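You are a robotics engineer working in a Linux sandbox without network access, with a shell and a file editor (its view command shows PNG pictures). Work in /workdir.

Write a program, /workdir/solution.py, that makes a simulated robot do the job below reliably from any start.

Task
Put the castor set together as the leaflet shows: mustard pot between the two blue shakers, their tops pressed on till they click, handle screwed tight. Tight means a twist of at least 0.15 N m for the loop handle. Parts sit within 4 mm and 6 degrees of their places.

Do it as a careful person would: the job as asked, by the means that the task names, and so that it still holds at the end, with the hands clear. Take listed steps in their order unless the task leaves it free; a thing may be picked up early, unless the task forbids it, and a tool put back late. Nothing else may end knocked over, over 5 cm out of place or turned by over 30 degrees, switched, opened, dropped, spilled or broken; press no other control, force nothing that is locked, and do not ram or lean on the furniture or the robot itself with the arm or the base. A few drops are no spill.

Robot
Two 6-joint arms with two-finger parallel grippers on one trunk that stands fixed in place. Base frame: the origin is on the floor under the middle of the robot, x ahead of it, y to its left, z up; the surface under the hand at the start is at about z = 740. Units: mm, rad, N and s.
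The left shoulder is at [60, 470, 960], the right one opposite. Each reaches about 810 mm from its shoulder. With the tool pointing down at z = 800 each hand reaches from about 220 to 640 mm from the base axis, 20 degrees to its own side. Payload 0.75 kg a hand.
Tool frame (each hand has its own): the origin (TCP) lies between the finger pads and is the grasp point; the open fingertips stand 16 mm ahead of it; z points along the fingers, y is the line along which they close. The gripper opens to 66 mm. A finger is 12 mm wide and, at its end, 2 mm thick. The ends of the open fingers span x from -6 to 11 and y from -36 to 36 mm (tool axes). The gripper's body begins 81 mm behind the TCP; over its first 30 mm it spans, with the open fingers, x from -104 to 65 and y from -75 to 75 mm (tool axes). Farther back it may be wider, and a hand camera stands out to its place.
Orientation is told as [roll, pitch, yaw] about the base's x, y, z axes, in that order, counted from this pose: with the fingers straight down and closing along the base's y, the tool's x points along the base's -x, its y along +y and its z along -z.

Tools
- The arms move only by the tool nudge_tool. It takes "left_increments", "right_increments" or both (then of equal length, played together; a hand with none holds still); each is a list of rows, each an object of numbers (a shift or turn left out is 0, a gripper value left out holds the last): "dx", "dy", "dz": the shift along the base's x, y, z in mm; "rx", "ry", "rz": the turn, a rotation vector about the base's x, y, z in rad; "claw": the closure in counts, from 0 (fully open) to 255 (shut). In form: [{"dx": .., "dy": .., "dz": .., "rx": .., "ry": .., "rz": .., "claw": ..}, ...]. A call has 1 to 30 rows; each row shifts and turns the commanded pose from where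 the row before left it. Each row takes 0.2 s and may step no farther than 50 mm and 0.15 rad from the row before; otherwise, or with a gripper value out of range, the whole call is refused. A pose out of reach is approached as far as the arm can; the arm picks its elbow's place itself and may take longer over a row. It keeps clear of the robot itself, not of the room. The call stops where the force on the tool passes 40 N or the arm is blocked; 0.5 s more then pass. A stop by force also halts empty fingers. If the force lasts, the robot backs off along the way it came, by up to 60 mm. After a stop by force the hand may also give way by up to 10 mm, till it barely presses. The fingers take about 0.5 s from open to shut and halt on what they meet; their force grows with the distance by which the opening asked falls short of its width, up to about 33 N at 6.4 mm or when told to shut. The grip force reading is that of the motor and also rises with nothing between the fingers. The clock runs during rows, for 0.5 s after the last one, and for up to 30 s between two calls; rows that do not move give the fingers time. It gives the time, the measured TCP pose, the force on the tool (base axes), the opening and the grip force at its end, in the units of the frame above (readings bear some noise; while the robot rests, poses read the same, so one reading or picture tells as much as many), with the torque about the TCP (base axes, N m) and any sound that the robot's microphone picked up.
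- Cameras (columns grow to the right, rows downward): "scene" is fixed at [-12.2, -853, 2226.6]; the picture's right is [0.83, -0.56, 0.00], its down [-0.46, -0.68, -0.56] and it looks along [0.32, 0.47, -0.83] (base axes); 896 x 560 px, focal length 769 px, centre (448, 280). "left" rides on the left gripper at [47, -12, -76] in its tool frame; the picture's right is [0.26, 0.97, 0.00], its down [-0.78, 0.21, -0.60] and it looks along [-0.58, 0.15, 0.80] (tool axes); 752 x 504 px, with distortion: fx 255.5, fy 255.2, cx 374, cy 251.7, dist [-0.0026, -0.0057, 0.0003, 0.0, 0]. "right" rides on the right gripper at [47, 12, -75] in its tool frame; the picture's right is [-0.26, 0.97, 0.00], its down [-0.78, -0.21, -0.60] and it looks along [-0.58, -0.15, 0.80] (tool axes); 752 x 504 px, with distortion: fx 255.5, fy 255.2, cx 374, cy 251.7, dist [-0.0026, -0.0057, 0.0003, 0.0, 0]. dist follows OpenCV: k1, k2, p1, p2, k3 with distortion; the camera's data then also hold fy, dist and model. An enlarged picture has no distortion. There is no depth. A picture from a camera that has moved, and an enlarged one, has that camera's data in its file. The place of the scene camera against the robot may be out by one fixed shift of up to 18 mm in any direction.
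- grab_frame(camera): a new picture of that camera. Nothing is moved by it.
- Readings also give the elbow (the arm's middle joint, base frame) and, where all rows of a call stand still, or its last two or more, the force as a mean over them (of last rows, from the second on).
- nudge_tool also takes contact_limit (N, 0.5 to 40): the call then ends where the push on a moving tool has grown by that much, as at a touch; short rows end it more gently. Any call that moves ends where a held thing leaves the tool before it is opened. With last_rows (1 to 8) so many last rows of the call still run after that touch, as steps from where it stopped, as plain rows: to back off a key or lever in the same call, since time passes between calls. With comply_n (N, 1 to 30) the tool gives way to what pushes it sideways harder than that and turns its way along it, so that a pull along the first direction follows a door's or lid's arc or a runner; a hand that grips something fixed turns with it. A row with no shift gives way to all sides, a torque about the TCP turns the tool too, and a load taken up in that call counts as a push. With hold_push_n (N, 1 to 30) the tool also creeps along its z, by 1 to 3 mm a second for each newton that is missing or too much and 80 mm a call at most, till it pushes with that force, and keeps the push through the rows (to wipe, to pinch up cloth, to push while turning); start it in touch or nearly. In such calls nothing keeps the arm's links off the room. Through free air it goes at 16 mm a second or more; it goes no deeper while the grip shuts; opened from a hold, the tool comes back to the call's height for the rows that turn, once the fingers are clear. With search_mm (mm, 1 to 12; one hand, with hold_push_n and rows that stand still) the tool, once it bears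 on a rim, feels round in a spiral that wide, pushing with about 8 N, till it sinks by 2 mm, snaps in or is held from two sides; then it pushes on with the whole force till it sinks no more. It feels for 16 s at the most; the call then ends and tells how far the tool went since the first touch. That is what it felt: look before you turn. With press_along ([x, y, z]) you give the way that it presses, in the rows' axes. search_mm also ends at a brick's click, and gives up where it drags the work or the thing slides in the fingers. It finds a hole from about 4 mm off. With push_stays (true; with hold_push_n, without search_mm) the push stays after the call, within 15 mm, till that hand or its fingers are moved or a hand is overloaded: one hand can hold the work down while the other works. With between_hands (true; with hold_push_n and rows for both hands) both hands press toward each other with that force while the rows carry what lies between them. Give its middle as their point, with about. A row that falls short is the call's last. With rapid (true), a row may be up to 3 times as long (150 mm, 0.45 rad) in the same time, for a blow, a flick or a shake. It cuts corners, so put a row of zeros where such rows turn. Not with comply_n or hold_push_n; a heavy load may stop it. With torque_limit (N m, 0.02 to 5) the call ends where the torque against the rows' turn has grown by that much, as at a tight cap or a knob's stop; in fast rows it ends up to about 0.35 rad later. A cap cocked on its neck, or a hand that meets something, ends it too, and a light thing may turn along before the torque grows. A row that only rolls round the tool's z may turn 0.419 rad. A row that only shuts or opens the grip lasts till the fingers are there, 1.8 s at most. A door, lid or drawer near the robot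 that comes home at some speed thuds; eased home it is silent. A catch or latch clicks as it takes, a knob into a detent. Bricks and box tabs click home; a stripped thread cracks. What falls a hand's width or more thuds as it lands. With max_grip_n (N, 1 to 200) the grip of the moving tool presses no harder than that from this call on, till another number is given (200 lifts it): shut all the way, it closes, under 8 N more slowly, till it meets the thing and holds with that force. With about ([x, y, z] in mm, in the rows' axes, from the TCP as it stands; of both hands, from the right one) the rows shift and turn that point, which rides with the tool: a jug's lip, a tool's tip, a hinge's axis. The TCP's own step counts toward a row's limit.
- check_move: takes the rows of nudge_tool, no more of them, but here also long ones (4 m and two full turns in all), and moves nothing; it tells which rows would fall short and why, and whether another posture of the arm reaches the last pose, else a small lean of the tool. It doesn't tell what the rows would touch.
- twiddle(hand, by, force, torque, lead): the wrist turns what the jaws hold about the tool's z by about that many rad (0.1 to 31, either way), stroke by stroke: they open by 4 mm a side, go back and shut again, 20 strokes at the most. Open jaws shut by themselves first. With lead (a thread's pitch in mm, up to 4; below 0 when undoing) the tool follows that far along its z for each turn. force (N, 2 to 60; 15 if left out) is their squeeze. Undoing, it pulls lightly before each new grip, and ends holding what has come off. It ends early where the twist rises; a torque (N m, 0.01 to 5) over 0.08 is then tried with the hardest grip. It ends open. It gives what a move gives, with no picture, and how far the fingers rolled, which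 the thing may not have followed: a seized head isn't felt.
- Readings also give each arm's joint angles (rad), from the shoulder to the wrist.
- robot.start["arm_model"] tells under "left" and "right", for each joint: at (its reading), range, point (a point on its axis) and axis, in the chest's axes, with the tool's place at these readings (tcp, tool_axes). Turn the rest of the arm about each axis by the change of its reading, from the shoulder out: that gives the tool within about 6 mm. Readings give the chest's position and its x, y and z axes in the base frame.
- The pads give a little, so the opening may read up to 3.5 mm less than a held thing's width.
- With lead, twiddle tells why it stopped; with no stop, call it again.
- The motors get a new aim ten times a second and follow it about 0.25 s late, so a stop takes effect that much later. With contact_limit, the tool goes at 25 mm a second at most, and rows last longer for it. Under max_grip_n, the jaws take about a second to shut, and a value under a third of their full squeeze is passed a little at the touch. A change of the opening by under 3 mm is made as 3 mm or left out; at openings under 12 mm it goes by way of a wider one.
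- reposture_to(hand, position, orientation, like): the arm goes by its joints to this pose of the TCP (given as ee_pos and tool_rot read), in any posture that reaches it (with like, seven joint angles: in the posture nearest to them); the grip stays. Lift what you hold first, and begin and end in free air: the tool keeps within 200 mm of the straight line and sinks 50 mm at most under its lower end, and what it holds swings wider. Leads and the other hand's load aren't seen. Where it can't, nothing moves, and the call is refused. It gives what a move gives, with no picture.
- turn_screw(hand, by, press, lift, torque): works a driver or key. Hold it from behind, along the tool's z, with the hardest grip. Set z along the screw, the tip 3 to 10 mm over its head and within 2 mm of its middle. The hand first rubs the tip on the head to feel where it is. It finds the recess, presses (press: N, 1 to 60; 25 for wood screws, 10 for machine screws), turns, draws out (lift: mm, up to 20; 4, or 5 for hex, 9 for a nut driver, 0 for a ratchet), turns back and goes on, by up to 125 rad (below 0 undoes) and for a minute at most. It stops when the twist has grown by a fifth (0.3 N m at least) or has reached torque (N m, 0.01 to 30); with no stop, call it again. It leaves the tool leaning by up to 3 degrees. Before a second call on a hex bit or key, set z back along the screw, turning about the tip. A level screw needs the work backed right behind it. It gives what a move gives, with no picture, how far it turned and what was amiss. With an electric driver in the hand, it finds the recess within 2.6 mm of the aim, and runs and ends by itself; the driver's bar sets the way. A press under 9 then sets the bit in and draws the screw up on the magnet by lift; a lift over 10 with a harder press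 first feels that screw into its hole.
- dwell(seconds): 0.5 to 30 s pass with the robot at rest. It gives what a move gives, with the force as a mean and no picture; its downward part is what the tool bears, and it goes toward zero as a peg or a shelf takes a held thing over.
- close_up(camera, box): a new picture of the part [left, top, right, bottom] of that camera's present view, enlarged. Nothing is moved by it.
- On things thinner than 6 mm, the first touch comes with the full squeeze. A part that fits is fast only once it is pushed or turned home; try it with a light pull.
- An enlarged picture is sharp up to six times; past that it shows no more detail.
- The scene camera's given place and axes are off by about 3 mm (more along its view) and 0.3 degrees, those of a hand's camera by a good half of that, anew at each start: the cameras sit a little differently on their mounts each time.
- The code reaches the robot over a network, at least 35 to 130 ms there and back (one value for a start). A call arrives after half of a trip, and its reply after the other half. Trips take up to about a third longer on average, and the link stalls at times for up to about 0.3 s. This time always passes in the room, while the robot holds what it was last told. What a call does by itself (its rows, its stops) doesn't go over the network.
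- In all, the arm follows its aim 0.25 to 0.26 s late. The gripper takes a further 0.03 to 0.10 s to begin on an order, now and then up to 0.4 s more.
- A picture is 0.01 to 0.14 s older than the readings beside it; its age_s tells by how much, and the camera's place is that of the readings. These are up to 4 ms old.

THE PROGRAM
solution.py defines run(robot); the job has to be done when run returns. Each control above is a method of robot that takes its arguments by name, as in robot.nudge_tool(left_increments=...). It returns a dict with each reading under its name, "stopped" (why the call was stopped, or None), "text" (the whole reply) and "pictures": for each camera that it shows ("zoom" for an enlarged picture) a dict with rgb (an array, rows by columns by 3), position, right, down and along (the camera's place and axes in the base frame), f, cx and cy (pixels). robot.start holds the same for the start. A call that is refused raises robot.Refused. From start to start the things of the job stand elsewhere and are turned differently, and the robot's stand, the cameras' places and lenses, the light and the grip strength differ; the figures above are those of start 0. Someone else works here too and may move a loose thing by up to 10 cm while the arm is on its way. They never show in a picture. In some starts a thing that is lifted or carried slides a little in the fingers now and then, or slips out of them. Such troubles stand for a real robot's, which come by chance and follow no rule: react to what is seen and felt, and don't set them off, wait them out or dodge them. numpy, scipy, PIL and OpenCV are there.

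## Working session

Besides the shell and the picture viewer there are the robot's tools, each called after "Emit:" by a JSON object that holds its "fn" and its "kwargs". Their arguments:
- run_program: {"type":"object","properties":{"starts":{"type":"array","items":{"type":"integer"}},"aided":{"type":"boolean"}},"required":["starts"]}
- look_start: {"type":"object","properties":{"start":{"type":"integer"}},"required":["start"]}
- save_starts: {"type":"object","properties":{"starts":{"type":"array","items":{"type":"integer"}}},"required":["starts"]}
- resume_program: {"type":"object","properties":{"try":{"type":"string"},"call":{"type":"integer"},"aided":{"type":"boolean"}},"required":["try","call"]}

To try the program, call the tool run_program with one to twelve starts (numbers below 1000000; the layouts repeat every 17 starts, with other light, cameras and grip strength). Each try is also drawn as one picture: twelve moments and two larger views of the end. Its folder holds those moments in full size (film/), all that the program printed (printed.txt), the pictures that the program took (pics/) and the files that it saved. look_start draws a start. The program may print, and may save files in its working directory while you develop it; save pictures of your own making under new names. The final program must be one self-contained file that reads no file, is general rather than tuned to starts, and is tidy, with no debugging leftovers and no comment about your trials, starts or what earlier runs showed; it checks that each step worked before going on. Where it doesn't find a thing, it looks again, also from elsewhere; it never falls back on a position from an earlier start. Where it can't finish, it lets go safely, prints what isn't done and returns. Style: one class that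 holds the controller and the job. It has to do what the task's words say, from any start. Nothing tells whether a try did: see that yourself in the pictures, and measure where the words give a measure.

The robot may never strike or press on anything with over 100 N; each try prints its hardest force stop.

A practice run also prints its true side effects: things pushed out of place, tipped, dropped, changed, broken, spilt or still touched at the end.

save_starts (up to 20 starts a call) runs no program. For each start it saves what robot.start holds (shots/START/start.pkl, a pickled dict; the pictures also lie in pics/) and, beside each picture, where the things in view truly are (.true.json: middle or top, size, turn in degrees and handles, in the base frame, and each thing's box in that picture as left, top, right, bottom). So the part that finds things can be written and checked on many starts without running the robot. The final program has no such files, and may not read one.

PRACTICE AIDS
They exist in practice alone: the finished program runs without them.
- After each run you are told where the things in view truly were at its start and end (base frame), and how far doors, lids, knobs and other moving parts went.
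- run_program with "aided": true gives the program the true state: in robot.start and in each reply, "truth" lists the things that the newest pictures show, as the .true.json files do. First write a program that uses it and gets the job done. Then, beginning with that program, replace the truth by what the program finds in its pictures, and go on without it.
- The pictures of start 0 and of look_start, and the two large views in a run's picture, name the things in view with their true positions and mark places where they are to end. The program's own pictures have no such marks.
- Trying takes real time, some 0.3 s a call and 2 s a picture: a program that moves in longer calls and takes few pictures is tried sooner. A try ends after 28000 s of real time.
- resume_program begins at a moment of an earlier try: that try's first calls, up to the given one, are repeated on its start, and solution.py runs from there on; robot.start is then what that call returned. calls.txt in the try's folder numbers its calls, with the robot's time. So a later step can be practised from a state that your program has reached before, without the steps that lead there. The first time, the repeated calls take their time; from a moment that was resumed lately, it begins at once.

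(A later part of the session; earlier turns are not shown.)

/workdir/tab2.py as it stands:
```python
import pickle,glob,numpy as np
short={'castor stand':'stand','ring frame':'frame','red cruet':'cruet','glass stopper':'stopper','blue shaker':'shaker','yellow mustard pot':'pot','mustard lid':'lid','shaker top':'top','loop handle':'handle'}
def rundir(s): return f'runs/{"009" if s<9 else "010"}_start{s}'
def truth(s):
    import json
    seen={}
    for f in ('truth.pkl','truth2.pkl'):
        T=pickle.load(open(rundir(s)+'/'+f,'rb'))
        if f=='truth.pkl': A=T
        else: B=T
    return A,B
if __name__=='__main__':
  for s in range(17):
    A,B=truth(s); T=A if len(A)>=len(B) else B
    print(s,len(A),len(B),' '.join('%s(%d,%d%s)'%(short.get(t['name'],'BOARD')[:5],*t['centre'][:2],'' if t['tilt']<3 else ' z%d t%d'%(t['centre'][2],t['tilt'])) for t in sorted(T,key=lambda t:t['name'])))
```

```bash
cd /workdir && ls runs/009_start0 | head; for d in runs/009_* runs/010_*; do echo "$d $(find $d -type f -newermt 2026-01-01 -printf '%TT %P\n' | sort | sed -n '1p;2p;$p' | sed 's/\.[0-9]* / /' | tr '\n' ' ')"; done; for d in runs/0[12][0-9]_* runs/03*; do echo "$d $(find $d -type f -newermt 2026-01-01 -printf '%TT %P\n' | sort | sed -n '1p;$p' | sed 's/\.[0-9]* / /' | tr '\n' ' ') $(wc -l < $d/calls.txt)"; done | tail -22
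```

```text
calls.log
calls.txt
film
film.png
found.pkl
pics
printed.txt
solution.py
state_sur.pkl
truth.pkl
runs/009_start0 06:15:50 solution.py 06:15:52 truth.pkl 06:56:48 found.pkl 
runs/009_start1 06:16:38 solution.py 06:16:39 truth.pkl 06:56:45 found.pkl 
runs/009_start2 06:15:50 solution.py 06:15:52 truth.pkl 06:57:16 found.pkl 
runs/009_start3 06:16:37 solution.py 06:16:39 truth.pkl 06:57:18 found.pkl 
runs/009_start4 06:16:34 solution.py 06:16:35 truth.pkl 06:57:45 found.pkl 
runs/009_start5 06:15:50 solution.py 06:15:52 truth.pkl 06:57:58 found.pkl 
runs/009_start6 06:17:16 solution.py 06:17:18 truth.pkl 06:58:14 found.pkl 
runs/009_start7 06:15:50 solution.py 06:15:52 truth.pkl 06:58:26 found.pkl 
runs/009_start8 06:16:35 solution.py 06:16:36 truth.pkl 06:58:46 found.pkl 
runs/010_start10 06:22:52 solution.py 06:22:53 truth.pkl 06:59:17 found.pkl 
runs/010_start11 06:23:48 solution.py 06:23:50 truth.pkl 06:59:27 found.pkl 
runs/010_start12 06:23:50 solution.py 06:23:51 truth.pkl 06:59:48 found.pkl 
runs/010_start13 06:23:59 solution.py 06:24:01 truth.pkl 07:00:02 found.pkl 
runs/010_start14 06:22:54 solution.py 06:22:56 truth.pkl 07:00:16 found.pkl 
runs/010_start15 06:23:50 solution.py 06:23:51 truth.pkl 07:00:36 found.pkl 
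runs/010_start16 06:22:53 solution.py 06:22:54 truth.pkl 07:00:48 found.pkl 
runs/010_start9 06:22:53 solution.py 06:22:55 truth.pkl 06:58:57 found.pkl 
runs/015_start12 07:49:17 solution.py 07:53:58 state_96.pkl  96
runs/015_start15 07:49:17 solution.py 07:54:04 state_93.pkl  93
runs/016_start15 07:55:14 solution.py 07:59:07 state_125.pkl  125
runs/017_start15 08:07:03 solution.py 08:17:05 printed.txt  394
runs/018_start15 08:18:41 solution.py 08:33:12 printed.txt  475
runs/019_start15 08:35:32 solution.py 08:37:15 rec.npy  444
runs/020_start15 08:38:58 solution.py 08:43:51 printed.txt  515
runs/021_start15 08:46:24 solution.py 08:50:17 state_535.pkl  535
runs/022_start15 08:51:52 solution.py 08:57:44 printed.txt  563
runs/023_start15 09:03:26 solution.py 09:05:01 printed.txt  26
runs/024_start15 09:06:02 solution.py 09:10:45 state_614.pkl  614
runs/025_start12 09:13:11 solution.py 09:14:30 calls.log  46
runs/025_start3 09:13:09 solution.py 09:14:27 calls.log  46
runs/026_start15 09:15:24 solution.py 09:22:07 calls.log  642
runs/027_start15 09:24:14 solution.py 09:27:39 printed.txt  645
runs/028_start15 09:31:13 solution.py 09:32:21 printed.txt  640
runs/029_start15 09:35:45 solution.py 09:43:00 calls.log  733
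runs/030_start15 09:46:25 solution.py 09:56:57 calls.log  733
runs/031_start15 10:02:51 solution.py 10:07:13 state_758.pkl  758
runs/032_start15 10:10:40 solution.py 10:14:57 calls.log  765
runs/033_start15 10:26:04 solution.py 11:42:16 printed.txt  902
runs/033_start8 10:26:02 solution.py 12:59:35 printed.txt  2423
```

```bash
cd /workdir && for d in runs/009_* runs/010_*; do echo "$d $(stat -c '%y' $d/solution.py $d/calls.log $d/state_sur.pkl $d/printed.txt $d/film.png| cut -c12-19 | tr '\n' ' ')"; done; cd runs; for r in 017_start15 018_start15 033_start15 033_start8; do echo $r; for f in $(ls -tr $r/state_*.pkl); do echo -n "$(basename $f .pkl | cut -c7-)@$(stat -c %y $f | cut -c12-19) "; done; echo; done; ls 033_start8/pics | wc -l; du -sh 033_start8/pics 033_start15/pics
```

```text
runs/009_start0 06:15:50 06:20:57 06:20:57 06:20:57 00:00:00 
runs/009_start1 06:16:38 06:21:57 06:21:57 06:21:57 00:00:00 
runs/009_start2 06:15:50 06:21:32 06:21:32 06:21:32 00:00:00 
runs/009_start3 06:16:37 06:21:49 06:21:49 06:21:49 00:00:00 
runs/009_start4 06:16:34 06:21:27 06:21:27 06:21:27 00:00:00 
runs/009_start5 06:15:50 06:21:23 06:21:23 06:21:23 00:00:00 
runs/009_start6 06:17:16 06:21:59 06:21:59 06:21:59 00:00:00 
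runs/009_start7 06:15:50 06:20:31 06:20:31 06:20:31 00:00:00 
runs/009_start8 06:16:35 06:21:48 06:21:48 06:21:48 00:00:00 
runs/010_start10 06:22:52 06:28:16 06:28:16 06:28:16 00:00:00 
runs/010_start11 06:23:48 06:29:20 06:29:20 06:29:20 00:00:00 
runs/010_start12 06:23:50 06:29:18 06:29:18 06:29:18 00:00:00 
runs/010_start13 06:23:59 06:29:52 06:29:52 06:29:52 00:00:00 
runs/010_start14 06:22:54 06:28:16 06:28:16 06:28:16 00:00:00 
runs/010_start15 06:23:50 06:29:40 06:29:40 06:29:40 00:00:00 
runs/010_start16 06:22:53 06:28:57 06:28:57 06:28:57 00:00:00 
runs/010_start9 06:22:53 06:28:32 06:28:32 06:28:32 00:00:00 
017_start15
164@08:09:21 200@08:10:46 237@08:12:06 280@08:13:18 316@08:14:29 356@08:15:35 392@08:16:58 
018_start15
420@08:30:14 429@08:31:00 463@08:32:16 472@08:32:53 
033_start15
98@10:34:44 137@10:38:28 177@10:41:08 215@10:43:32 255@10:46:37 300@10:49:47 338@10:52:39 377@10:55:13 412@10:57:26 483@11:05:09 528@11:09:33 568@11:12:29 605@11:15:09 635@11:17:24 670@11:20:24 897@11:41:37 
033_start8
100@10:34:18 124@10:36:25 165@10:39:24 204@10:41:52 249@10:45:28 291@10:48:58 332@10:52:56 371@10:55:52 404@10:58:10 448@11:01:23 483@11:04:13 530@11:07:59 568@11:11:06 600@11:13:02 630@11:14:59 692@11:20:35 
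2750
689M	033_start8/pics
153M	033_start15/pics
```

```bash
cd /workdir && free -m; id -u; cat det.py; cat src/30_calib.py
```

```text
               total        used        free      shared  buff/cache   available
Mem:            3984         324        3576          13         318        3660
Swap:              0           0           0
1000
from viz import *
from tab2 import rundir,truth,short
import sys
def view_of(run,n):
    v=pickle.load(open(f'{run}/views/{n:04d}.pkl','rb')); v.clear=None; v.features=None; v.clear=clear_pixels(v); return prepare_edges(v)
def true_list(s):
    A,B=truth(s); return [(short[t['name']],np.array(t['centre']),t['tilt']) for t in A if t['name'] in short]
def near(T,t):
    m=middle_of(t); k,c,tl=min(T,key=lambda x:np.linalg.norm(x[1]-m)); return k,np.linalg.norm(c-m),tl
KINDS='stand frame cruet cruet shaker shaker pot stopper stopper top top lid handle'.split()
def load(s):
    d=Dev.load(None,f'st/det{s}.pkl'); V=[view_of(rundir(s),n) for n in d.sur]
    for v,p in zip(V,d.view_poses): v.pose=p
    return d,V
if __name__=='__main__':
  os.makedirs('st',exist_ok=True)
  for s in map(int,sys.argv[1:]):
    t0=time.time(); d=Dev.load(None,rundir(s)+'/state_sur.pkl'); T=true_list(s)
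    d.lenses={k:dict(vars(v),clear=None) for k,v in d.lenses.items()}; d.parts=[]; d.scene.errors=np.zeros(6); del d.level,d.board,d.leaflet,d.truth
    for a in d.arms.values(): set_errors(a,np.zeros(17))
    K=[view_of(rundir(s),n) for n in d.cal]; V=[view_of(rundir(s),n) for n in d.sur]
    calibrate(d.arms,d.scene,K,.2); calibrate(d.arms,d.scene,K,.012); d.find_room(K)
    for v in V: a=d.arms.get(v.camera); v.pose=tool_pose(a,v.q)@a.mount if a else d.scene.pose
    n=calibrate(d.arms,d.scene,K+V,.008); t1=time.time()-t0
    old={v.n:pickle.load(open(f'{rundir(s)}/views/{v.n:04d}.pkl','rb')).pose for v in V}
    for v in V: v.blockers=[p@old[v.n]@inverse(v.pose) for p in v.blockers]
    d.level(V)
    F=d.parts=find_parts(KINDS,V,d.room,d.spots_near_board(5,145)); d.view_poses=[v.pose for v in V]
    d.save('',f'st/det{s}.pkl')
    off=np.median([middle_of(t)-min(T,key=lambda x:np.linalg.norm(x[1]-middle_of(t)))[1] for t in F],0)
    T=[(k,c+off,tl) for k,c,tl in T]; out=[]
    for t in F:
        k,e,tl=near(T,t); bad=k!=t.kind or (e>{'frame':15,'handle':6}.get(k,2.5)) or abs(tl-np.degrees(tilt_of(t.pose)))>2.5
        out.append('%s%.0f'%(t.kind[:3],100*t.score)+(' [BAD %s %.0f t%d/%d]'%(k,e,np.degrees(tilt_of(t.pose)),tl) if bad else ''))
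    print(s,'n',len(F),n,'%d/%ds'%(t1,time.time()-t0),'B%.0f L%.0f'%(100*d.room[0].score,100*d.room[1].score),off.round(),*out,flush=True)
# ---------------------------------------------------------------- pictures and calibration

def project(view, points):
    """Pixel positions and depths of points."""
    x, y, depth = np.moveaxis(carry(inverse(view.pose), points), -1, 0)
    scale = float(view.f) / np.maximum(depth, 1.0)
    return np.stack([x * scale + float(view.centre[0]), y * scale + float(view.centre[1])], -1), depth


def rays_of(view, pixels):
    """Directions, in the camera's axes, in which pixels look."""
    plane = (pixels - view.centre) / view.f
    return unit(np.concatenate([plane, np.ones(plane.shape[:-1] + (1,))], -1))


def find_features(view):
    """SIFT features of a picture, as rays and descriptors."""
    grey = cv2.cvtColor(view.rgb, cv2.COLOR_RGB2GRAY)
    clear = cv2.erode(view.clear, np.ones((21, 21), np.uint8))
    sift = cv2.SIFT_create(1500, contrastThreshold=0.012, enable_precise_upscale=True)
    points, descriptors = sift.detectAndCompute(grey, clear)
    if len(points) < 10:
        return None
    pixels = np.array([point.pt for point in points])
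    return rays_of(view, pixels), np.sqrt(descriptors / descriptors.sum(1, keepdims=True))


def match_features(views, tolerance):
    """Pairs of rays that show the same point, among those that nearly meet at the present poses."""
    matches = []
    for a, b in combinations(range(len(views)), 2):
        baseline = place_of(views[b].pose) - place_of(views[a].pose)
        if length(baseline) < 10 or not (views[a].features and views[b].features):
            continue
        (rays_a, words_a), (rays_b, words_b) = views[a].features, views[b].features
        normals = unit(np.cross(baseline, rays_a @ views[a].pose[:3, :3].T))
        gap = normals.astype("f4") @ (rays_b @ views[b].pose[:3, :3].T).astype("f4").T
        likeness = (words_a @ words_b.T) * (np.abs(gap) < tolerance)
        i, j = np.arange(len(rays_a)), likeness.argmax(1)
        best, mutual = likeness[i, j], likeness.argmax(0)[j] == i
        likeness[i, j] = 0
        good = mutual & (best > 0.92) & (1 - best < 0.45 * (1 - likeness.max(1)))
        if good.sum() >= 10:
            matches.append((a, b, rays_a[good], rays_b[j[good]]))
    return matches


def ray_gaps(matches, poses):
    """By what angle matched rays miss each other."""
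    gaps = []
    for a, b, rays_a, rays_b in matches:
        baseline = unit(place_of(poses[b]) - place_of(poses[a]))
        u, v = rays_a @ poses[a][:3, :3].T, rays_b @ poses[b][:3, :3].T
        spread = 2 - (u @ baseline) ** 2 - (v @ baseline) ** 2
        gaps.append(np.cross(u, v) @ baseline / np.sqrt(spread + 1e-3))
    return np.concatenate(gaps)


def adjust(errors, sizes, matches, poses_of, scales):
    """Robust Gauss-Newton steps on the calibration. Also gives the gaps that are left."""
    for scale in scales:
        gaps = ray_gaps(matches, poses_of(errors))
        slopes = np.column_stack([(ray_gaps(matches, poses_of(errors + 0.01 * probe)) - gaps) / 0.01
                                  for probe in np.diag(sizes)])
        weighted = slopes.T / (1 + (gaps / scale) ** 2) ** 2 / (2 * scale) ** 2
        normal = weighted @ slopes + np.eye(len(sizes))
        errors = errors - sizes * np.linalg.solve(normal, weighted @ gaps + errors / sizes)
    return errors, np.abs(gaps)


def calibrate(arms, scene, views, tolerance):
    """Fits the errors of both arms and of the scene camera; gives the number of rays that agree.

    The tolerance is the angle by which the pictures may disagree so far.
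    """
    def poses_of(errors):
        for arm, own in zip(arms.values(), errors[:-6].reshape(2, -1)):
            set_errors(arm, own)
        scene.errors, scene.pose = errors[-6:], stepped(scene.given, errors[-6:])
        for camera, arm in arms.items():
            own = [view for view in views if view.camera == camera]
            for view, pose in zip(own, tool_pose(arm, np.array([view.q for view in own])) @ arm.mount):
                view.pose = pose
        return [view.pose if view.camera in arms else scene.pose for view in views]

    for view in views:
        view.features = view.features or find_features(view)
    errors = np.concatenate([item.errors for item in (*arms.values(), scene)])
    scales = np.r_[np.geomspace(tolerance / 3, 0.0012, 10 if tolerance > 0.05 else 3), 0.001]
    errors, gaps = adjust(errors, np.r_[ARM_ERRORS, ARM_ERRORS, SCENE_ERRORS],
                          match_features(views, tolerance), poses_of, scales)
    for view, pose in zip(views, poses_of(errors)):
        view.pose = pose
    return int((gaps < 0.002).sum())
```

```bash
cd /workdir && cat src/55_plan.py src/40_parts.py
```

```text
# ---------------------------------------------------------------- planning grasps and ways

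PAD = np.array([1.5, 0.0, 8.0])  # the point between the fingers at which parts are held
AZIMUTHS = np.radians(np.arange(0, 360, 15))
PITCHES = np.radians(np.arange(0, 151, 10))
EDGE_ON = np.radians([90, 270])
LOOP_MIDDLE, LOOP_TOP = 90.5, 108.0

# Where a part can be gripped: the height on its axis, its width there and from which sides.
GRIPS = {"stand": [(33, 20, AZIMUTHS)], "frame": [(18, 23, AZIMUTHS)],
         "cruet": [(50, 39, AZIMUTHS), (82, 19, AZIMUTHS), (22, 39, AZIMUTHS)],
         "shaker": [(48, 39, AZIMUTHS)], "pot": [(51, 39, AZIMUTHS)], "stopper": [(30, 18, AZIMUTHS)],
         "top": [(11, 30, AZIMUTHS)], "lid": [(26, 14, AZIMUTHS)],
         "handle": [(LOOP_MIDDLE, 46, EDGE_ON), (33, 15, AZIMUTHS)]}


def grasps(height, pitch, azimuths):
    """Poses of the tool in a part's axes; at no pitch it comes down along the part's axis."""
    return shift(height * Z) @ spin(Z, azimuths) @ spin(Y, pitch) @ TOOL_DOWN @ shift(-PAD)


def new_place(pose, rise=25.0, cost=0.0, seat=None):
    """A pose for a part, with the height from which it comes down there."""
    return Record(pose=pose, rise=rise, cost=cost, seat=seat)


def posture_costs(arm, poses):
    """How awkward tool poses are for an arm; out of reach or in the table they cost without end."""
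    q = joints_for(arm, poses)
    margins = np.minimum(q - JOINT_LOW, JOINT_HIGH - q).min(-1)
    lowest = (poses[..., 2, :3] @ BODY_CORNERS.T).min(-1) + poses[..., 2, 3]
    costs = (0.6 * (1 + poses[..., 2, 2]) + 3 * poses[..., 2, 1] ** 2
             + 8 * np.maximum(0.3 - margins, 0) ** 2 + 30 * np.maximum(1.15 - q[..., 2], 0) ** 3)
    return np.where((margins > 0.02) & (poses[..., 2, 2] < 0.1) & (lowest > TABLE_TOP + 5), costs, np.inf)


def working_costs(arm, poses, opening, place, things, supports):
    """What it costs to work at tool poses, with the ways there and back and the room that is left."""
    ways = [poses @ shift(-back * Z) for back in (0, 15, 35, 60)]
    ways += [shift(share * place.rise * Z) @ poses for share in (0.5, 1)]
    ways = np.array(ways)
    costs = posture_costs(arm, ways).max(0)
    good = np.isfinite(costs)
    points = carry(ways[:, good], hand_points(opening))
    loose = np.where(np.arange(points.shape[2]) < 2 * len(FINGER_POINTS), 0, 6)
    gaps = (np.minimum(clearance(things, points, 15), clearance(supports, points, 15) + 3) - loose).min((0, 2))
    costs[good] += np.where(gaps > 2, np.square(np.maximum(7 - gaps, 0) / 4), np.inf)
    return costs


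def plan_move(arms, part, goals, stages, things, supports):
    """The first move of the cheapest chain that brings a part to a goal, by way of up to two stages.

    A hold is an arm with a grip and a pitch. What a hold costs at a place is first guessed from the
    posture alone, and worked out fully only when a chain that uses it is the best so far.
    """
    rise = max([25] + [goal.rise for goal in goals if length(place_of(goal.pose) - place_of(part.pose)) < 45])
    places = [new_place(part.pose, rise)] + goals + stages
    is_goal = [0 < number <= len(goals) for number in range(len(places))]
    holds = [Record(arm=arm, height=height, width=width, sides=sides, pitch=pitch)
             for arm in arms for height, width, sides in GRIPS[part.kind] for pitch in np.r_[PITCHES, -PITCHES[1:]]]
    poses = np.array([place.pose for place in places])[:, None]
    costs = np.column_stack([posture_costs(hold.arm, poses @ grasps(hold.height, hold.pitch, AZIMUTHS)).min(1)
                             for hold in holds])
    doubts = np.array([sum(0.5 * (plan.arm is hold.arm and plan.height == hold.height and abs(plan.pitch - hold.pitch) < 0.2)
                           for plan in part.failed) for hold in holds])
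    costs += doubts
    extras, best_poses = np.array([np.inf] + [place.cost for place in places[1:]]), {}
    while True:
        to_go = [np.where(is_goal, 0, np.inf)]
        for _ in range(2):
            onward = (costs + (extras + to_go[-1])[:, None]).min(0)
            to_go.append(np.minimum(to_go[0], (costs + onward).min(1)))
        chain, here = [], 0
        while not is_goal[here]:
            totals = costs[here] + costs + (extras + to_go.pop())[:, None]
            if np.isinf(totals.min()):
                return None
            there, number = np.unravel_index(totals.argmin(), totals.shape)
            chain, here = chain + [(here, number), (there, number)], there
        unknown = [link for link in chain if link not in best_poses]
        if not unknown:
            (_, number), (there, _) = chain[:2]
            return Record(part=part, place=places[there], grasp=inverse(part.pose) @ best_poses[chain[0]],
                          put=best_poses[chain[1]], cost=sum(costs[link] + places[link[0]].cost / 2 for link in chain),
                          moves=len(chain) // 2, rise=rise, gap=holds[number].width + 12, **vars(holds[number]))
        here, number = unknown[0]
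        hold, place = holds[number], places[here]
        tools = place.pose @ grasps(hold.height, hold.pitch, AZIMUTHS if here else hold.sides)
        options = working_costs(hold.arm, tools, hold.width + (8 if here else 12), place, things, supports)
        if not here:
            for opening, least in ((hold.width + 10, 1), (hold.width, -1.5)):
                options[clearance([part], carry(tools, hand_points(opening)), 5).min(1) < least] = np.inf
        costs[here, number], best_poses[here, number] = options.min() + doubts[number], tools[options.argmin()]


def plan_stroke(arms, handle, things):
    """A flat grasp of the seated handle's loop from which the wrist can roll on by half a turn."""
    plans, top = [], place_of(handle.pose, LOOP_TOP * Z)
    for arm, tilt in product(arms, np.arange(0, 0.7, 0.05)):
        poses = radial_pose(arm, top, tilt, np.radians(np.arange(0, 360, 2)))
        rolls = joints_for(arm, poses)[:, 5]
        square = np.abs(poses[:, :3, 1] @ handle.pose[:3, 0]) + (rolls < -2.8) + (rolls > 0.4)
        pose = poses[square.argmin()] @ shift(-X)
        sweep = min(np.pi, 2.8 - joints_for(arm, pose)[5])
        ways = pose @ spin(Z, np.linspace(0, sweep, 9))
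        if clearance(things, carry(ways, hand_points(30))).min() > 5:
            cost = posture_costs(arm, radial_pose(arm, top, tilt) @ shift(np.outer([0, -45], Z))).max() + 3 * tilt
            plans.append(Record(arm=arm, part=handle, grasp=inverse(handle.pose) @ pose, width=8, gap=26,
                                sweep=sweep, cost=cost))
    return cheapest(plans, "no hand can turn the handle")


def cheapest(plans, complaint):
    if not any(np.isfinite(plan.cost) for plan in plans):
        raise RuntimeError(complaint)
    return min(plans, key=lambda plan: plan.cost)


def find_way(arm, goal, things):
    """Joint readings that lead an arm and its load to a goal, lifted on the way as far as needed."""
    points = hand_points(arm.opening)
    if arm.held:
        points = np.r_[points, carry(arm.grip, arm.held.solid.edges[::len(arm.held.solid.edges) // 300 + 1, 0])]
    ends = tool_pose(arm, np.array([arm.q, goal]))
    end_gaps = clearance(things, carry(ends, points), 25).min(1)

    def is_clear(a, b):
        poses = tool_pose(arm, np.linspace(a, b, int(np.abs(b - a) @ [30, 30, 25, 10, 12, 6]) + 2))
        needed = (end_gaps - 1.5 + 0.15 * length(place_of(poses)[:, None] - place_of(ends))).min(1)
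        return (clearance(things, carry(poses, points), 25).min(1) >= np.minimum(needed, 22)).all()

    lifts = np.outer([0, 0.1, 0.2, 0.35, 0.55], -np.eye(6)[1])
    detours = lifts[3] + np.random.default_rng(0).normal(size=(25, 6)) * [0.15, 0.1, 0.25, 0.1, 0.25, 0.1]
    for offsets in (lifts, np.r_[lifts, detours]):
        exits, entries = ([end] + [q for q in np.clip(end + offsets[1:], JOINT_LOW, JOINT_HIGH) if is_clear(end, q)][:6]
                          for end in (arm.q, goal))
        for a, b in sorted(product(exits, entries), key=lambda pair: length(pair[0] - arm.q) + length(pair[1] - goal)):
            if is_clear(a, b):
                return [q for q in (a, b) if q is not arm.q and q is not goal] + [goal]
    return None

# ---------------------------------------------------------------- the parts and the gripper

TABLE_TOP, BOARD_TOP, TABLE_CORNER = 740.0, 749.0, np.array([160.0, -800.0])
RING_PLACES = [spin(Z, 0.4 * np.pi * ring) @ shift(57.2 * X) for ring in range(5)]

# For each kind of part: its host, its height on that, how far over its seat it enters, and the rim's radius.
SEATS = {"frame": ("stand", 42.2, 35, 9), "cruet": ("frame", -28.2, 37, 23), "shaker": ("frame", -28.2, 37, 23),
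         "pot": ("frame", -28.2, 37, 23), "stopper": ("cruet", 80.3, 13, 12), "top": ("shaker", 64, 10, 15),
         "lid": ("pot", 52, 6, 20), "handle": ("stand", 68, 9, 9)}
RING_ORDER = ["cruet", "cruet", "shaker", "pot", "shaker"]
RESTING_TILTS = {"cruet": 1.57, "shaker": 1.57, "pot": 1.57, "stopper": 1.57, "handle": 1.64}
LEAFLET_ORDER = ["stand", "frame", "cruet", "cruet", "shaker", "shaker", "pot", "stopper", "stopper", "top", "top",
                 "lid", "handle"]

SOLIDS = {
    "stand": solid_of(lathe([
        0, 0, 82, 0, 83, 2.5, 80.5, 6, 83.3, 11, 85, 17, 85, 20.5, 80.3, 20.5, 79.8, 14, 16, 14, 12.5, 20, 8, 24.3,
        10.2, 32.5, 8, 38, 11, 42.2, 3.9, 42.2, 3.9, 74.5, 3.1, 77.2, 0, 77.2])),
    "frame": solid_of(
        lathe([4.6, 0, 12.5, 0, 13.2, 7.5, 10.9, 9.6, 10.8, 20.5, 12, 23.7, 4.6, 23.7]),
        *[lathe([21.3, 0, 23.5, 0, 23.5, 8.8, 21.3, 9], place) for place in RING_PLACES],
        *[lathe([0, -46, 2.4, -46, 2.4, -23, 0, -23], place @ shift(3.3 * Z) @ spin(Y, np.pi / 2))
          for place in RING_PLACES]),
    "cruet": solid_of(lathe([
        0, 0, 17.8, 0, 19.4, 2.5, 19.6, 54, 19.4, 59, 18, 63.5, 13.8, 68.5, 10.7, 73, 9.3, 77.5, 9.2, 86.5,
        11.4, 90.7, 11.9, 93.3, 6.1, 93.3, 6.1, 70, 0, 70])),
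    "shaker": solid_of(lathe([
        0, 0, 17.8, 0, 19.4, 2, 19.4, 55, 15.4, 64, 12, 64, 11.9, 73, 10.9, 74.1, 9, 74.1, 9, 73.8, 0, 73.8])),
    "pot": solid_of(lathe([0, 0, 17.8, 0, 19.6, 2, 19.8, 58, 14.4, 58, 14.4, 20, 0, 20])),
    "stopper": solid_of(lathe([
        0, 0, 4.1, 0, 5.4, 2.2, 5.4, 13, 9, 13, 9, 16, 4.9, 18, 4.9, 20, 9.2, 25.5, 9.2, 34.2, 3.8, 40.2, 0, 40.2])),
    "top": solid_of(lathe([
        12.3, 0, 15.2, 0, 14.7, 3.2, 14.5, 12, 13.8, 15.3, 12.2, 18.6, 8, 21.5, 4.5, 22.5, 0, 22.9, 0, 11, 12.3, 11],
        dots=[0.15, 22.9, 0, 4.05, 22.6, 0.15, 9.7, 20.4, 0.6])),
    "lid": solid_of(lathe([
        0, 0, 13.6, 0, 13.6, 6, 19, 6.5, 19, 8.3, 14, 13.2, 5, 16.3, 4.1, 19.5, 6.9, 21.2, 6.9, 29, 3.3, 32, 0, 32.4])),
    "handle": solid_of(
        lathe([3.8, 0, 9.8, 0, 11, 1.5, 9.2, 14, 4.8, 22, 4.6, 45.5, 7.7, 51.3, 4.5, 57.5, 5.7, 69, 0, 69, 0, 12, 3.8, 12]),
        lathe(circle(19, 0, 3.9), shift(90.5 * Z) @ spin(X, np.pi / 2)),
        lathe([0, 109.5, 2.7, 110.6, 3.8, 113.3, 2.7, 116, 0, 117])),
}

BOARD = solid_of(block([840, 260, 8], shift(-5 * Z)), block([828, 248, 1.2], shift(-0.6 * Z)),
                 block([60, 102, 16], shift([374, -47, 8])), lathe([0, 0, 3.5, 0, 3.5, 12, 0, 12], shift(-345 * X)))
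LEAFLET = solid_of(block([3, 420, 300], spin(Y, np.pi / 6) @ shift([1.5, 0, 150])))
FURNITURE = solid_of(block([1000, 1600, 40], shift([500, 0, TABLE_TOP - 20])),
                     block([400, 1400, 45], shift([-22, 0, 812])))

# Convex pieces of the gripper in the tool's axes, each as sections (z, range of x, range of y).
FINGER = [[(15.5, (-3.5, 6.5), (0, 2)), (-36, (-21.5, 18), (4.3, 24)), (-57, (-28, 22), (6.2, 26))],
          [(-38, (0, 18), (4.5, 24.5)), (-46, (0, 25.5), (5.2, 26)), (-57, (-28, 27.5), (6.2, 26)),
           (-80, (-21, 21), (7, 26))]]
HAND_BODY = [[(-74, (-22, 22), (-76, 76)), (-103, (-22, 22), (-76, 76))],
             [(-72, (20, 63), (-25, 25)), (-97, (20, 63), (-25, 25))],
             [(-93, (-108, -90), (-25, 25)), (-118, (-118, 0), (-25, 25)), (-142, (-80, 0), (-25, 25))],
             [(-103, (-38, 30), (-36, 36)), (-230, (-45, 45), (-45, 45))]]
SIGHT_STEPS = np.r_[np.arange(1.5, 30, 1.5), np.arange(30, 200, 4.0)]


def new_part(kind):
    """A part that is yet to be found."""
    return Record(kind=kind, solid=SOLIDS[kind], pose=np.eye(4), lost=True, seat=None, clicked=False, failed=[])


def hull_of(thing):
    return carry(thing.pose, thing.solid.hull)


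def corners_of(sections):
    return np.array([(x, y, z) for z, xs, ys in sections for x in xs for y in ys], float)


def finger_pieces(opening):
    return [(corners_of(piece) + opening / 2 * Y) * [1, side, 1] for piece in FINGER for side in (-1, 1)]


def arm_pieces(arm):
    """Convex pieces that enclose an arm's links and hand, as their corners in the base frame."""
    q, tool = arm.q + arm.offsets, tool_pose(arm)
    elbow = place_of(arm.base @ spin(Z, q[0]) @ spin(Y, q[1] + ELBOW_BEND), UPPER_ARM * Z)
    joints = [arm.shoulder - 130 * Z, arm.shoulder, elbow, place_of(tool, -HAND * Z)]
    ball = 58 * unit(np.array(list(product((-1.0, 0.0, 1.0), repeat=3))))
    return ([np.r_[a + ball, b + ball] for a, b in zip(joints, joints[1:])]
            + [carry(tool, piece) for piece in finger_pieces(arm.opening) + [*map(corners_of, HAND_BODY)]])


def planes_of(pieces, margin, eye):
    """The planes round each of some convex pieces, in the axes of a camera."""
    hulls = [ConvexHull(carry(inverse(eye), piece)).equations - [0, 0, 0, margin] for piece in pieces]
    return [np.unique(hull.round(5), axis=0).astype("f4") for hull in hulls]


def scattered(sections, spacing):
    """Points all over a piece of the gripper, closer together towards the fingertips."""
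    corners = corners_of(sections)
    shares = np.array([(a, b, 12 - a - b) for a in range(13) for b in range(13 - a)]) / 12
    points = (shares @ corners[ConvexHull(corners).simplices]).reshape(-1, 3)
    cells = np.round(points / (spacing + 0.1 * (15.5 - points[:, 2:])))
    return np.r_[corners, points[np.unique(cells, axis=0, return_index=True)[1]]]


FINGER_POINTS = np.concatenate([scattered(piece, 3) for piece in FINGER])
BODY_POINTS = np.concatenate([scattered(piece, 6) for piece in HAND_BODY])
BODY_CORNERS = np.concatenate([corners_of(piece) for piece in HAND_BODY])
HAND_SOLID = solid_of(block([44, 118, 95], shift(-32 * Z)), block([185, 155, 70], shift([-27, 0, -107])),
                      block([100, 100, 130], shift(-190 * Z)))
FOREARM_SOLID = solid_of(block([100, 100, FOREARM + 50], shift(FOREARM / 2 * Z)))


def hand_points(opening):
    finger = FINGER_POINTS + opening / 2 * Y
    return np.r_[finger, finger * [1, -1, 1], BODY_POINTS]


def obstacles_of(arm):
    """An arm's hand and forearm, as things to keep clear of."""
    q = arm.q + arm.offsets
    elbow = arm.base @ spin(Z, q[0]) @ spin(Y, q[1] + ELBOW_BEND) @ shift(UPPER_ARM * Z)
    return [Record(solid=HAND_SOLID, pose=tool_pose(arm)),
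            Record(solid=FOREARM_SOLID, pose=elbow @ spin(Y, q[2] - ELBOW_BEND))]
```

```bash
cd /workdir && cat viz.py; H=40 ./lg 033_start8 s; ./lg 033_start8 | awk '/PLAN stroke/{c++} c>=1' | grep -v twist | head -70 | cut -c1-220
```

```text
from devcore import *
import glob
def lv(run,n):
    v=pickle.load(open(glob.glob(f'runs/{run}*/views/{n:04d}.pkl')[0],'rb')); v.rgb=np.ascontiguousarray(cv2.imdecode(v.jpg,1)[...,::-1])
    v.features=None; v.clear=None; v.clear=clear_pixels(v); v.things=[Record(kind=k,pose=p,solid=SOLIDS[k]) for k,p in v.parts]; return prepare_edges(v)
def st(run,n): return Dev.load(None,glob.glob(f'runs/{run}*/state_{n}.pkl')[0])
def draw(v,things,others=(),im=None,k=1,col=(0,255,0)):
    im=cv2.resize(v.rgb,None,fx=k,fy=k,interpolation=cv2.INTER_CUBIC) if im is None else im
    for t in things:
        e=visible_edges(v,t,[o for o in list(others)+list(things) if o is not t])
        for p in (project(v,carry(t.pose,e.points))[0]+.5)*k-.5: cv2.circle(im,(int(p[0]*16),int(p[1]*16)),14,col,-1,cv2.LINE_AA,4)
    return im
def sheet(ims,cols,w,out='v/a.png',h=None):
    h=h or int(w*ims[0].shape[0]/ims[0].shape[1]); ims=[cv2.resize(i,(w,h),interpolation=cv2.INTER_AREA) for i in ims]
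    ims+=[np.zeros_like(ims[0])]*(-len(ims)%cols)
    cv2.imwrite(out,np.vstack([np.hstack(ims[i:i+cols]) for i in range(0,len(ims),cols)])[...,::-1])
def crop(v,c,half,size=400):
    """virtual camera looking at c, upright, half-width in mm"""
    eye=place_of(v.pose); z=unit(c-eye); x=unit(np.cross(z,Z)) if abs(z[2])<.98 else unit(np.cross(z,X)); y=np.cross(z,x)
    P=shift(eye); P[:3,:3]=np.c_[x,y,z]; f=np.linalg.norm(c-eye)*size/2/half
    w=Record(pose=P,f=f,centre=np.array([size/2-.5]*2),camera=v.camera,size=np.array([size,size]),blockers=[p@inverse(v.pose)@P for p in v.blockers])
    g=np.dstack(np.meshgrid(np.arange(size),np.arange(size))); pix,_=project(v,eye+100*rays_of(w,g)@P[:3,:3].T); pix=pix.astype('f4')
    w.rgb=cv2.remap(v.rgb,pix[...,0],pix[...,1],cv2.INTER_CUBIC); w.clear=cv2.remap(v.clear,pix[...,0],pix[...,1],cv2.INTER_NEAREST); return w
def ortho(v,P,u,w,ru,rw,k,step=10,grid=True,gain=1.):
    """warp picture onto plane through P's origin spanned by world dirs u (right), w (up)"""
    U,W=np.meshgrid(np.arange(ru[0],ru[1],1/k),np.arange(rw[1],rw[0],-1/k)); pix,_=project(v,P+U[...,None]*u+W[...,None]*w); pix=pix.astype('f4')
    im=cv2.remap(v.rgb,pix[...,0],pix[...,1],cv2.INTER_CUBIC); im=(255*(im/255.)**gain).astype('u1'); g=im.copy()
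    for a in range(-300,300,step):
        if ru[0]<=a<ru[1]: x=int(round((a-ru[0])*k)); cv2.line(g,(x,0),(x,im.shape[0]),(0,255,255),1); cv2.putText(im,str(a),(x+2,12),0,.4,(255,255,0))
        if rw[0]<a<=rw[1]: y=int(round((rw[1]-a)*k)); cv2.line(g,(0,y),(im.shape[1],y),(0,255,255),1); cv2.putText(im,str(a),(2,y-2),0,.4,(255,255,0))
    return cv2.addWeighted(im,.75,g,.25,0) if grid else im
if __name__=='__main__':
    # viz.py run cols width n n n.. ; a trailing + draws the believed parts
    run,cols,w=sys.argv[1],int(sys.argv[2]),int(sys.argv[3]); ims=[]
    for a in sys.argv[4:]:
        v=lv(run,int(a.rstrip('+'))); im=draw(v,v.things) if a.endswith('+') else v.rgb.copy(); cv2.putText(im,a,(5,30),0,1,(255,255,0),2); ims.append(im)
    sheet(ims,cols,w)
== /workdir/runs/033_start8/calls.log 2423 3328.4 cpu 115
265 265 nudge right=14 407.5 [448.2 -50.7 914.9] F [-3.2, -2.5, -1.4] T [0.03, -0.07, -0.01] w 0.0 16.5 stopped in row 7 (right hand): the held thing left the tool; the c
265    # TROUBLE the right arm was stopped: stopped in row 7 (right hand): the held thing left the tool; the commanded pose is now the measured one
273    # doubt stand scene 0.42 1679 [-0.8  5.  -0.4] [273]
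672    # doubt stand scene 0.4 1399 [-0.4  5.1 -0.3] [672]
912    # doubt stand scene 0.19 1390 [-0.3 -7.1  0.4] [912]
912    # doubt frame scene 0.08 1305 [ 0.1  0.7 -0. ] [912]
912    # doubt cruet scene 0.1 261 [ 1.   3.6 -0.2] [912]
912    # doubt cruet scene 0.11 256 [ 1.6  2.1 -0.1] [912]
912    # doubt shaker scene 0.05 285 [ 2.5  3.9 -0.2] [912]
912    # doubt stopper scene 0.15 211 [ 2.8  2.3 -0.1] [912]
912    # doubt stopper scene 0.19 212 [3.  0.5 0.1] [912]
912    # doubt top scene 0.5 231 [ 1.   8.9 -0.9] [912]
912    # doubt top scene 0.19 236 [ 5.3  2.8 -0. ] [912]
912    # doubt lid scene 0.5 145 [-0.4 -6.7  0.4] [912]
913    # doubt shaker right 0.17 459 [-0.2 -3.7 -0.3] [913]
913    # doubt pot right 0.24 317 [ 2.7 -4.  -0.2] [913]
1040    # TROUBLE the shaker is nowhere to be seen
1046    # doubt handle scene 0.09 393 [-3.7  1.1 -0.2] [1046]
1172    # TROUBLE the shaker is nowhere to be seen
1314    # TROUBLE the shaker is nowhere to be seen
1321    # doubt top scene 0.18 98 [0.6 0.4 0. ] [1321]
1321    # doubt top scene 0.13 187 [ 1.6 -2.9 -0.4] [1321]
1450    # TROUBLE the shaker is nowhere to be seen
1592    # TROUBLE the shaker is nowhere to be seen
1738    # TROUBLE the shaker is nowhere to be seen
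1876    # TROUBLE the shaker is nowhere to be seen
2011    # TROUBLE the shaker is nowhere to be seen
2152    # TROUBLE the shaker is nowhere to be seen
2286    # TROUBLE the shaker is nowhere to be seen
2418    # TROUBLE the shaker is nowhere to be seen
Not done: the frame is not in its seat; the cruet is not in its seat; the cruet is not in its seat; the shaker is not in its seat; the shaker is not in its seat; the pot is not in its seat; the stopper is not in its seat; the stopper is not in its seat; the top is not in its seat; the top is not in its seat; the lid is not in its seat
# PLAN stroke left 1.05 17.19 2.58
# before grasp handle 0.43 740 [ 0.2 -0.6  1.8] [ 0.  -0.   0.2] [695, 696, 697]
# PLAN stroke left 1.08 17.19 3.14
# before grasp handle 0.43 851 [ 4.   0.3 -0.2] [ 0.   0.  -0.3] [727, 728, 729]
# PLAN stroke left 1.11 20.05 3.14
# before grasp handle 0.47 822 [ 0.5 -0.4 -0.8] [ 0.   0.  -0.5] [758, 759, 760]
# PLAN stroke left 1.12 20.05 3.14
# before grasp handle 0.42 907 [ 2.6  0.4 -0.6] [0.  0.  0.3] [790, 791, 792]
# PLAN stroke left 1.12 20.05 3.14
# before grasp handle 0.43 868 [ 4.6  0.4 -0.5] [ 0.   0.  -0.4] [823, 824, 825]
# PLAN stroke left 1.15 20.05 3.14
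# before grasp handle 0.46 915 [ 0.2 -0.2 -0.3] [ 0.   0.  -0.8] [852, 853, 854]
# PLAN stroke left 1.15 20.05 3.14
# before grasp handle 0.45 848 [ 0.7  0.1 -0.6] [ 0.   0.  -0.6] [888, 889, 890]
# doubt stand scene 0.19 1390 [-0.3 -7.1  0.4] [912]
# doubt frame scene 0.08 1305 [ 0.1  0.7 -0. ] [912]
# doubt cruet scene 0.1 261 [ 1.   3.6 -0.2] [912]
# doubt cruet scene 0.11 256 [ 1.6  2.1 -0.1] [912]
# doubt shaker scene 0.05 285 [ 2.5  3.9 -0.2] [912]
# doubt stopper scene 0.15 211 [ 2.8  2.3 -0.1] [912]
# doubt stopper scene 0.19 212 [3.  0.5 0.1] [912]
# doubt top scene 0.5 231 [ 1.   8.9 -0.9] [912]
# doubt top scene 0.19 236 [ 5.3  2.8 -0. ] [912]
# doubt lid scene 0.5 145 [-0.4 -6.7  0.4] [912]
# doubt shaker right 0.17 459 [-0.2 -3.7 -0.3] [913]
# doubt pot right 0.24 317 [ 2.7 -4.  -0.2] [913]
# where it was frame 0.28 0.07 0.28 0.08 0.07 0.28 0.07 0.07
# where it was cruet 0.32
# where it was cruet 0.35
# where it was shaker 0.24
# where it was shaker 0.19
# where it was pot 0.24
# where it was stopper 0.47
# where it was stopper 0.48
# where it was top 0.59
# where it was top 0.55
# where it was lid 0.32
# where it was shaker 0.24
# where it was shaker 0.24
# where it was top 0.58
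# where it was top 0.58
# where it was lid 0.4
# where it was shaker 0.29
# where it was shaker 0.25
# where it was top 0.56
# where it was top 0.61
# where it was lid 0.35
# TROUBLE the shaker is nowhere to be seen
# doubt handle scene 0.09 393 [-3.7  1.1 -0.2] [1046]
# where it was shaker 0.25
# where it was shaker 0.22
# where it was top 0.59
# where it was top 0.52
# where it was handle 0.32 0.28 0.4 0.39 0.36 0.27 0.27 0.27
#   seat [ 0.4 -0.4 -1.7] 0.78
# where it was shaker 0.27
# where it was shaker 0.27
# where it was top 0.58
# where it was top 0.58
# where it was shaker 0.21
# where it was shaker 0.24
# where it was top 0.5
# TROUBLE the shaker is nowhere to be seen
# where it was shaker 0.23
# where it was shaker 0.24
# where it was top 0.56
# where it was shaker 0.22
# where it was shaker 0.23
# where it was shaker 0.25
# where it was shaker 0.25
```

```bash
cd /workdir && W=200 ./lg 033_start15 425 484 | grep -v "  view\|settled" | cut -c1-200 | head -90
```

```text
425 nudge right=3 615.0 [ 479.2 -375.6  767.1] F [2.8, 1.1, 2.9] T [0.09, -0.2, -0.02] w 42.2 0.0 
426 nudge right=3 616.1 [ 478.8 -375.2  766.9] F [-0.1, -0.8, 4.4] T [-0.15, 0.24, 0.02] w 42.2 0.1 
427 nudge right=3 617.3 [ 478.7 -375.2  766.7] F [-0.1, -0.3, 4.7] T [-0.12, 0.2, 0.06] w 42.2 0.0 
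428 nudge right=3 618.5 [ 479.1 -373.7  766.5] F [-3.7, -1.6, 4.6] T [-0.15, 0.39, 0.03] w 42.2 0.1 
429 nudge right=3 619.7 [ 480.4 -375.6  765.8] F [6.1, -0.1, 3.4] T [-0.07, 0.37, -0.03] w 42.2 0.0 
430 nudge right=2 max_grip_n=200 620.9 [ 480.  -375.4  765.5] F [1.9, 1.9, 3.7] T [-0.1, 0.12, 0.03] w 28.3 25.2 
431 nudge right=6 622.7 [ 483.1 -375.2  792.2] F [-2.0, -2.0, -9.0] T [0.17, -0.35, -0.03] w 28.3 25.1 
432 nudge right=30 629.4 [ 516.  -280.6  920.7] F [-16.8, -7.5, -3.4] T [0.1, -0.35, -0.03] w 28.3 24.8 
433 nudge right=30 636.0 [ 484.8 -151.8  979.3] F [-17.7, -14.1, -6.5] T [0.26, -0.27, -0.03] w 28.3 24.7 
434 nudge right=18 640.2 [ 472.6 -137.9  883.1] F [-11.2, -9.7, 0.6] T [-0.03, 0.08, 0.01] w 28.3 24.8 
   # host shaker 0.55 [-0.3  0.  -0.2]
   # held top 0.67 271 [ 0.3 -0.7 -1. ] [ 1.   0.5 -0. ] [435, 436]
437 nudge right=6 642.5 [ 472.6 -142.6  858.6] F [4.5, 4.4, 6.1] T [-0.19, 0.34, -0.01] w 28.3 24.8 
440 nudge left=30 649.7 [ 279.4 -109.5 1042.7] F [-2.9, 18.4, -3.7] T [0.12, -0.02, 0.11] w 66.0 0.1 
441 nudge left=3 650.9 [ 279.4 -111.5 1026.8] F [-5.1, 28.8, -8.0] T [-0.29, -0.04, -0.19] w 66.0 0.0 
   # host shaker 0.49 [ 0.1 -0.4 -0.1]
   # held top 0.57 447 [-0.4 -0.3 -1.1] [ 0.1  0.6 -0. ] [438, 439, 442]
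443 nudge right=3 652.5 [ 473.  -141.6  855.6] F [0.9, 0.4, 3.8] T [-0.33, 0.24, -0.01] w 28.3 24.7 
444 nudge right=3 653.6 [ 472.7 -140.2  855.2] F [0.7, 0.6, 3.3] T [-0.29, 0.17, 0.06] w 28.3 25.4 
445 nudge right=3 654.8 [ 473.4 -141.5  855.3] F [-8.7, -7.6, 1.4] T [0.3, -0.23, 0.04] w 28.3 25.6 
446 nudge right=3 656.0 [ 471.7 -141.1  853.4] F [-19.0, -15.2, -1.1] T [0.15, -0.33, -0.02] w 28.3 24.4 
447 nudge right=3 657.3 [ 474.4 -141.3  855.2] F [-15.9, -12.5, -0.8] T [-0.05, 0.18, -0.02] w 28.3 24.1 
448 nudge right=3 658.5 [ 473.7 -139.8  855.6] F [-8.9, -7.1, 0.4] T [-0.23, 0.04, 0.03] w 28.3 24.5 
449 nudge right=3 659.7 [ 474.4 -141.5  855.6] F [-12.8, -11.6, -0.8] T [0.27, -0.17, 0.05] w 28.2 25.0 
450 nudge right=6 661.5 [ 471.6 -140.5  847.9] F [1.5, 1.1, 3.8] T [-0.26, 0.24, 0.04] w 28.2 25.2 
451 nudge right=3 662.7 [ 471.  -141.3  845.2] F [-3.7, -3.5, 1.5] T [0.23, -0.25, -0.01] w 28.2 24.8 
   # lowered 4 [-2.4 -0.4  3.6]
452 nudge right=5 664.3 [ 474.  -140.7  843.5] F [2.4, 3.3, 6.4] T [-0.23, 0.34, -0.01] w 28.2 24.9 
453 nudge right=4 665.7 [ 472.5 -140.7  843.4] F [8.8, 6.5, 8.3] T [-0.09, 0.23, 0.01] w 28.2 25.6 
   # lowered -2 [-0.8  0.2  1.8]
454 nudge right=4 667.1 [ 472.4 -140.9  843.2] F [7.9, 4.6, 13.1] T [-0.05, 0.16, 0.0] w 28.1 24.9 
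   # press 10 [-0.9  0.1  1.6] [7.9, 4.6, 13.1] False
455 nudge right=4 668.5 [ 472.4 -141.   843. ] F [-5.5, -5.6, 15.7] T [0.43, -0.29, 0.02] w 28.1 24.8 
   # press 15 [-0.9 -0.1  1.4] [-5.5, -5.6, 15.7] False
456 nudge right=4 669.9 [ 472.3 -141.   843. ] F [-0.9, -1.5, 19.9] T [0.23, -0.04, -0.03] w 28.1 24.9 
   # press 19 [-1.  -0.1  1.4] [-0.9, -1.5, 19.9] False
457 nudge right=4 671.3 [ 472.4 -141.   842.9] F [1.3, -0.1, 24.0] T [0.21, 0.04, 0.0] w 28.0 25.6 
   # press 23 [-0.9 -0.1  1.3] [1.3, -0.1, 24.0] False
458 nudge right=4 672.7 [ 472.1 -141.1  842.7] F [-3.8, -4.2, 25.9] T [0.68, -0.41, 0.0] w 28.0 25.1 
   # press 27 [-1.2 -0.1  1.1] [-3.8, -4.2, 25.9] False
459 nudge right=4 674.1 [ 472.  -141.1  842.8] F [-10.0, -9.5, 26.9] T [0.7, -0.37, 0.01] w 28.0 25.3 
   # press 31 [-1.3 -0.2  1.2] [-10.0, -9.5, 26.9] False
   # TROUBLE the top does not click
460 dwell seconds=2 676.6 [ 471.9 -141.   842.7] F [-8.8, -9.0, 29.6] T [0.65, -0.4, 0.03] w 28.0 25.0 
461 nudge left=8 678.8 [ 259.1 -102.2 1058.8] F [0.0, 5.0, -8.3] T [-0.27, -0.13, -0.12] w 66.0 0.1 
462 nudge right=13 682.0 [ 471.5 -140.8  843. ] F [7.1, 4.2, -0.9] T [0.08, -0.02, 0.05] w 28.0 25.2 
463 nudge right=2 max_grip_n=200 683.2 [ 471.2 -140.4  843.2] F [4.8, 2.2, -2.4] T [0.07, -0.11, 0.02] w 38.0 0.0 
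464 nudge right=9 685.6 [ 471.4 -140.1  878. ] F [-1.9, -2.0, -8.4] T [0.24, -0.31, -0.01] w 38.0 0.1 
465 nudge left=28 691.8 [ 297.8  505.  1016.6] F [11.7, -0.4, 4.6] T [0.01, 0.31, 0.06] w 66.0 0.1 
466 nudge right=30 698.4 [ 311. -500. 1025.] F [11.5, 0.0, 6.0] T [0.06, 0.33, 0.02] w 38.0 0.0 
467 nudge right=5 700.0 [ 296.2 -507.5 1021.8] F [10.9, 0.2, 7.4] T [0.03, 0.26, 0.03] w 38.0 0.0 
   # unchecked stand frame cruet cruet shaker shaker pot stopper stopper top
470 nudge right=12 704.0 [ 238.9 -310.   971.9] F [12.2, 2.0, 3.7] T [-0.08, 0.31, 0.28] w 38.0 0.1 
472 nudge right=12 707.1 [294.8 -94.4 952. ] F [-6.0, -14.2, -3.7] T [0.34, 0.01, 0.11] w 38.0 0.1 
474 nudge right=15 710.9 [469.1 -73.1 991.6] F [-20.8, -20.5, -9.2] T [0.33, -0.23, 0.04] w 38.0 0.0 
476 nudge right=18 715.3 [ 479.5 -207.9  962.4] F [20.3, 8.4, 0.1] T [-0.08, 0.06, 0.13] w 38.0 0.0 
479 nudge right=30 722.3 [ 222.7 -151.8  908.7] F [3.6, 16.5, -0.9] T [-0.21, 0.07, -0.19] w 38.0 0.2 
480 nudge right=18 726.4 [ 144.6 -127.6  941.8] F [-1.7, 14.9, -4.4] T [0.14, 0.25, 0.07] w 38.0 0.1 
482 nudge right=26 732.5 [141.5   6.3 993.1] F [1.2, -29.0, -6.1] T [0.36, -0.1, 0.24] w 38.0 0.0 
   # where it was top 0.62 0.62 0.29
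   #   seat [-1.1 -0.1  1.7] 0.82
   # CHECKPOINT  483 cpu 96
   # PLAN top right 1 0.55 pitch 20 11 [ 474.8 -140.1  827.3] 0
484 nudge right=2 max_grip_n=200 734.6 [141.5   6.4 993.2] F [-0.3, 1.3, 1.1] T [-0.01, 0.01, 0.0] w 42.0 0.0 
```

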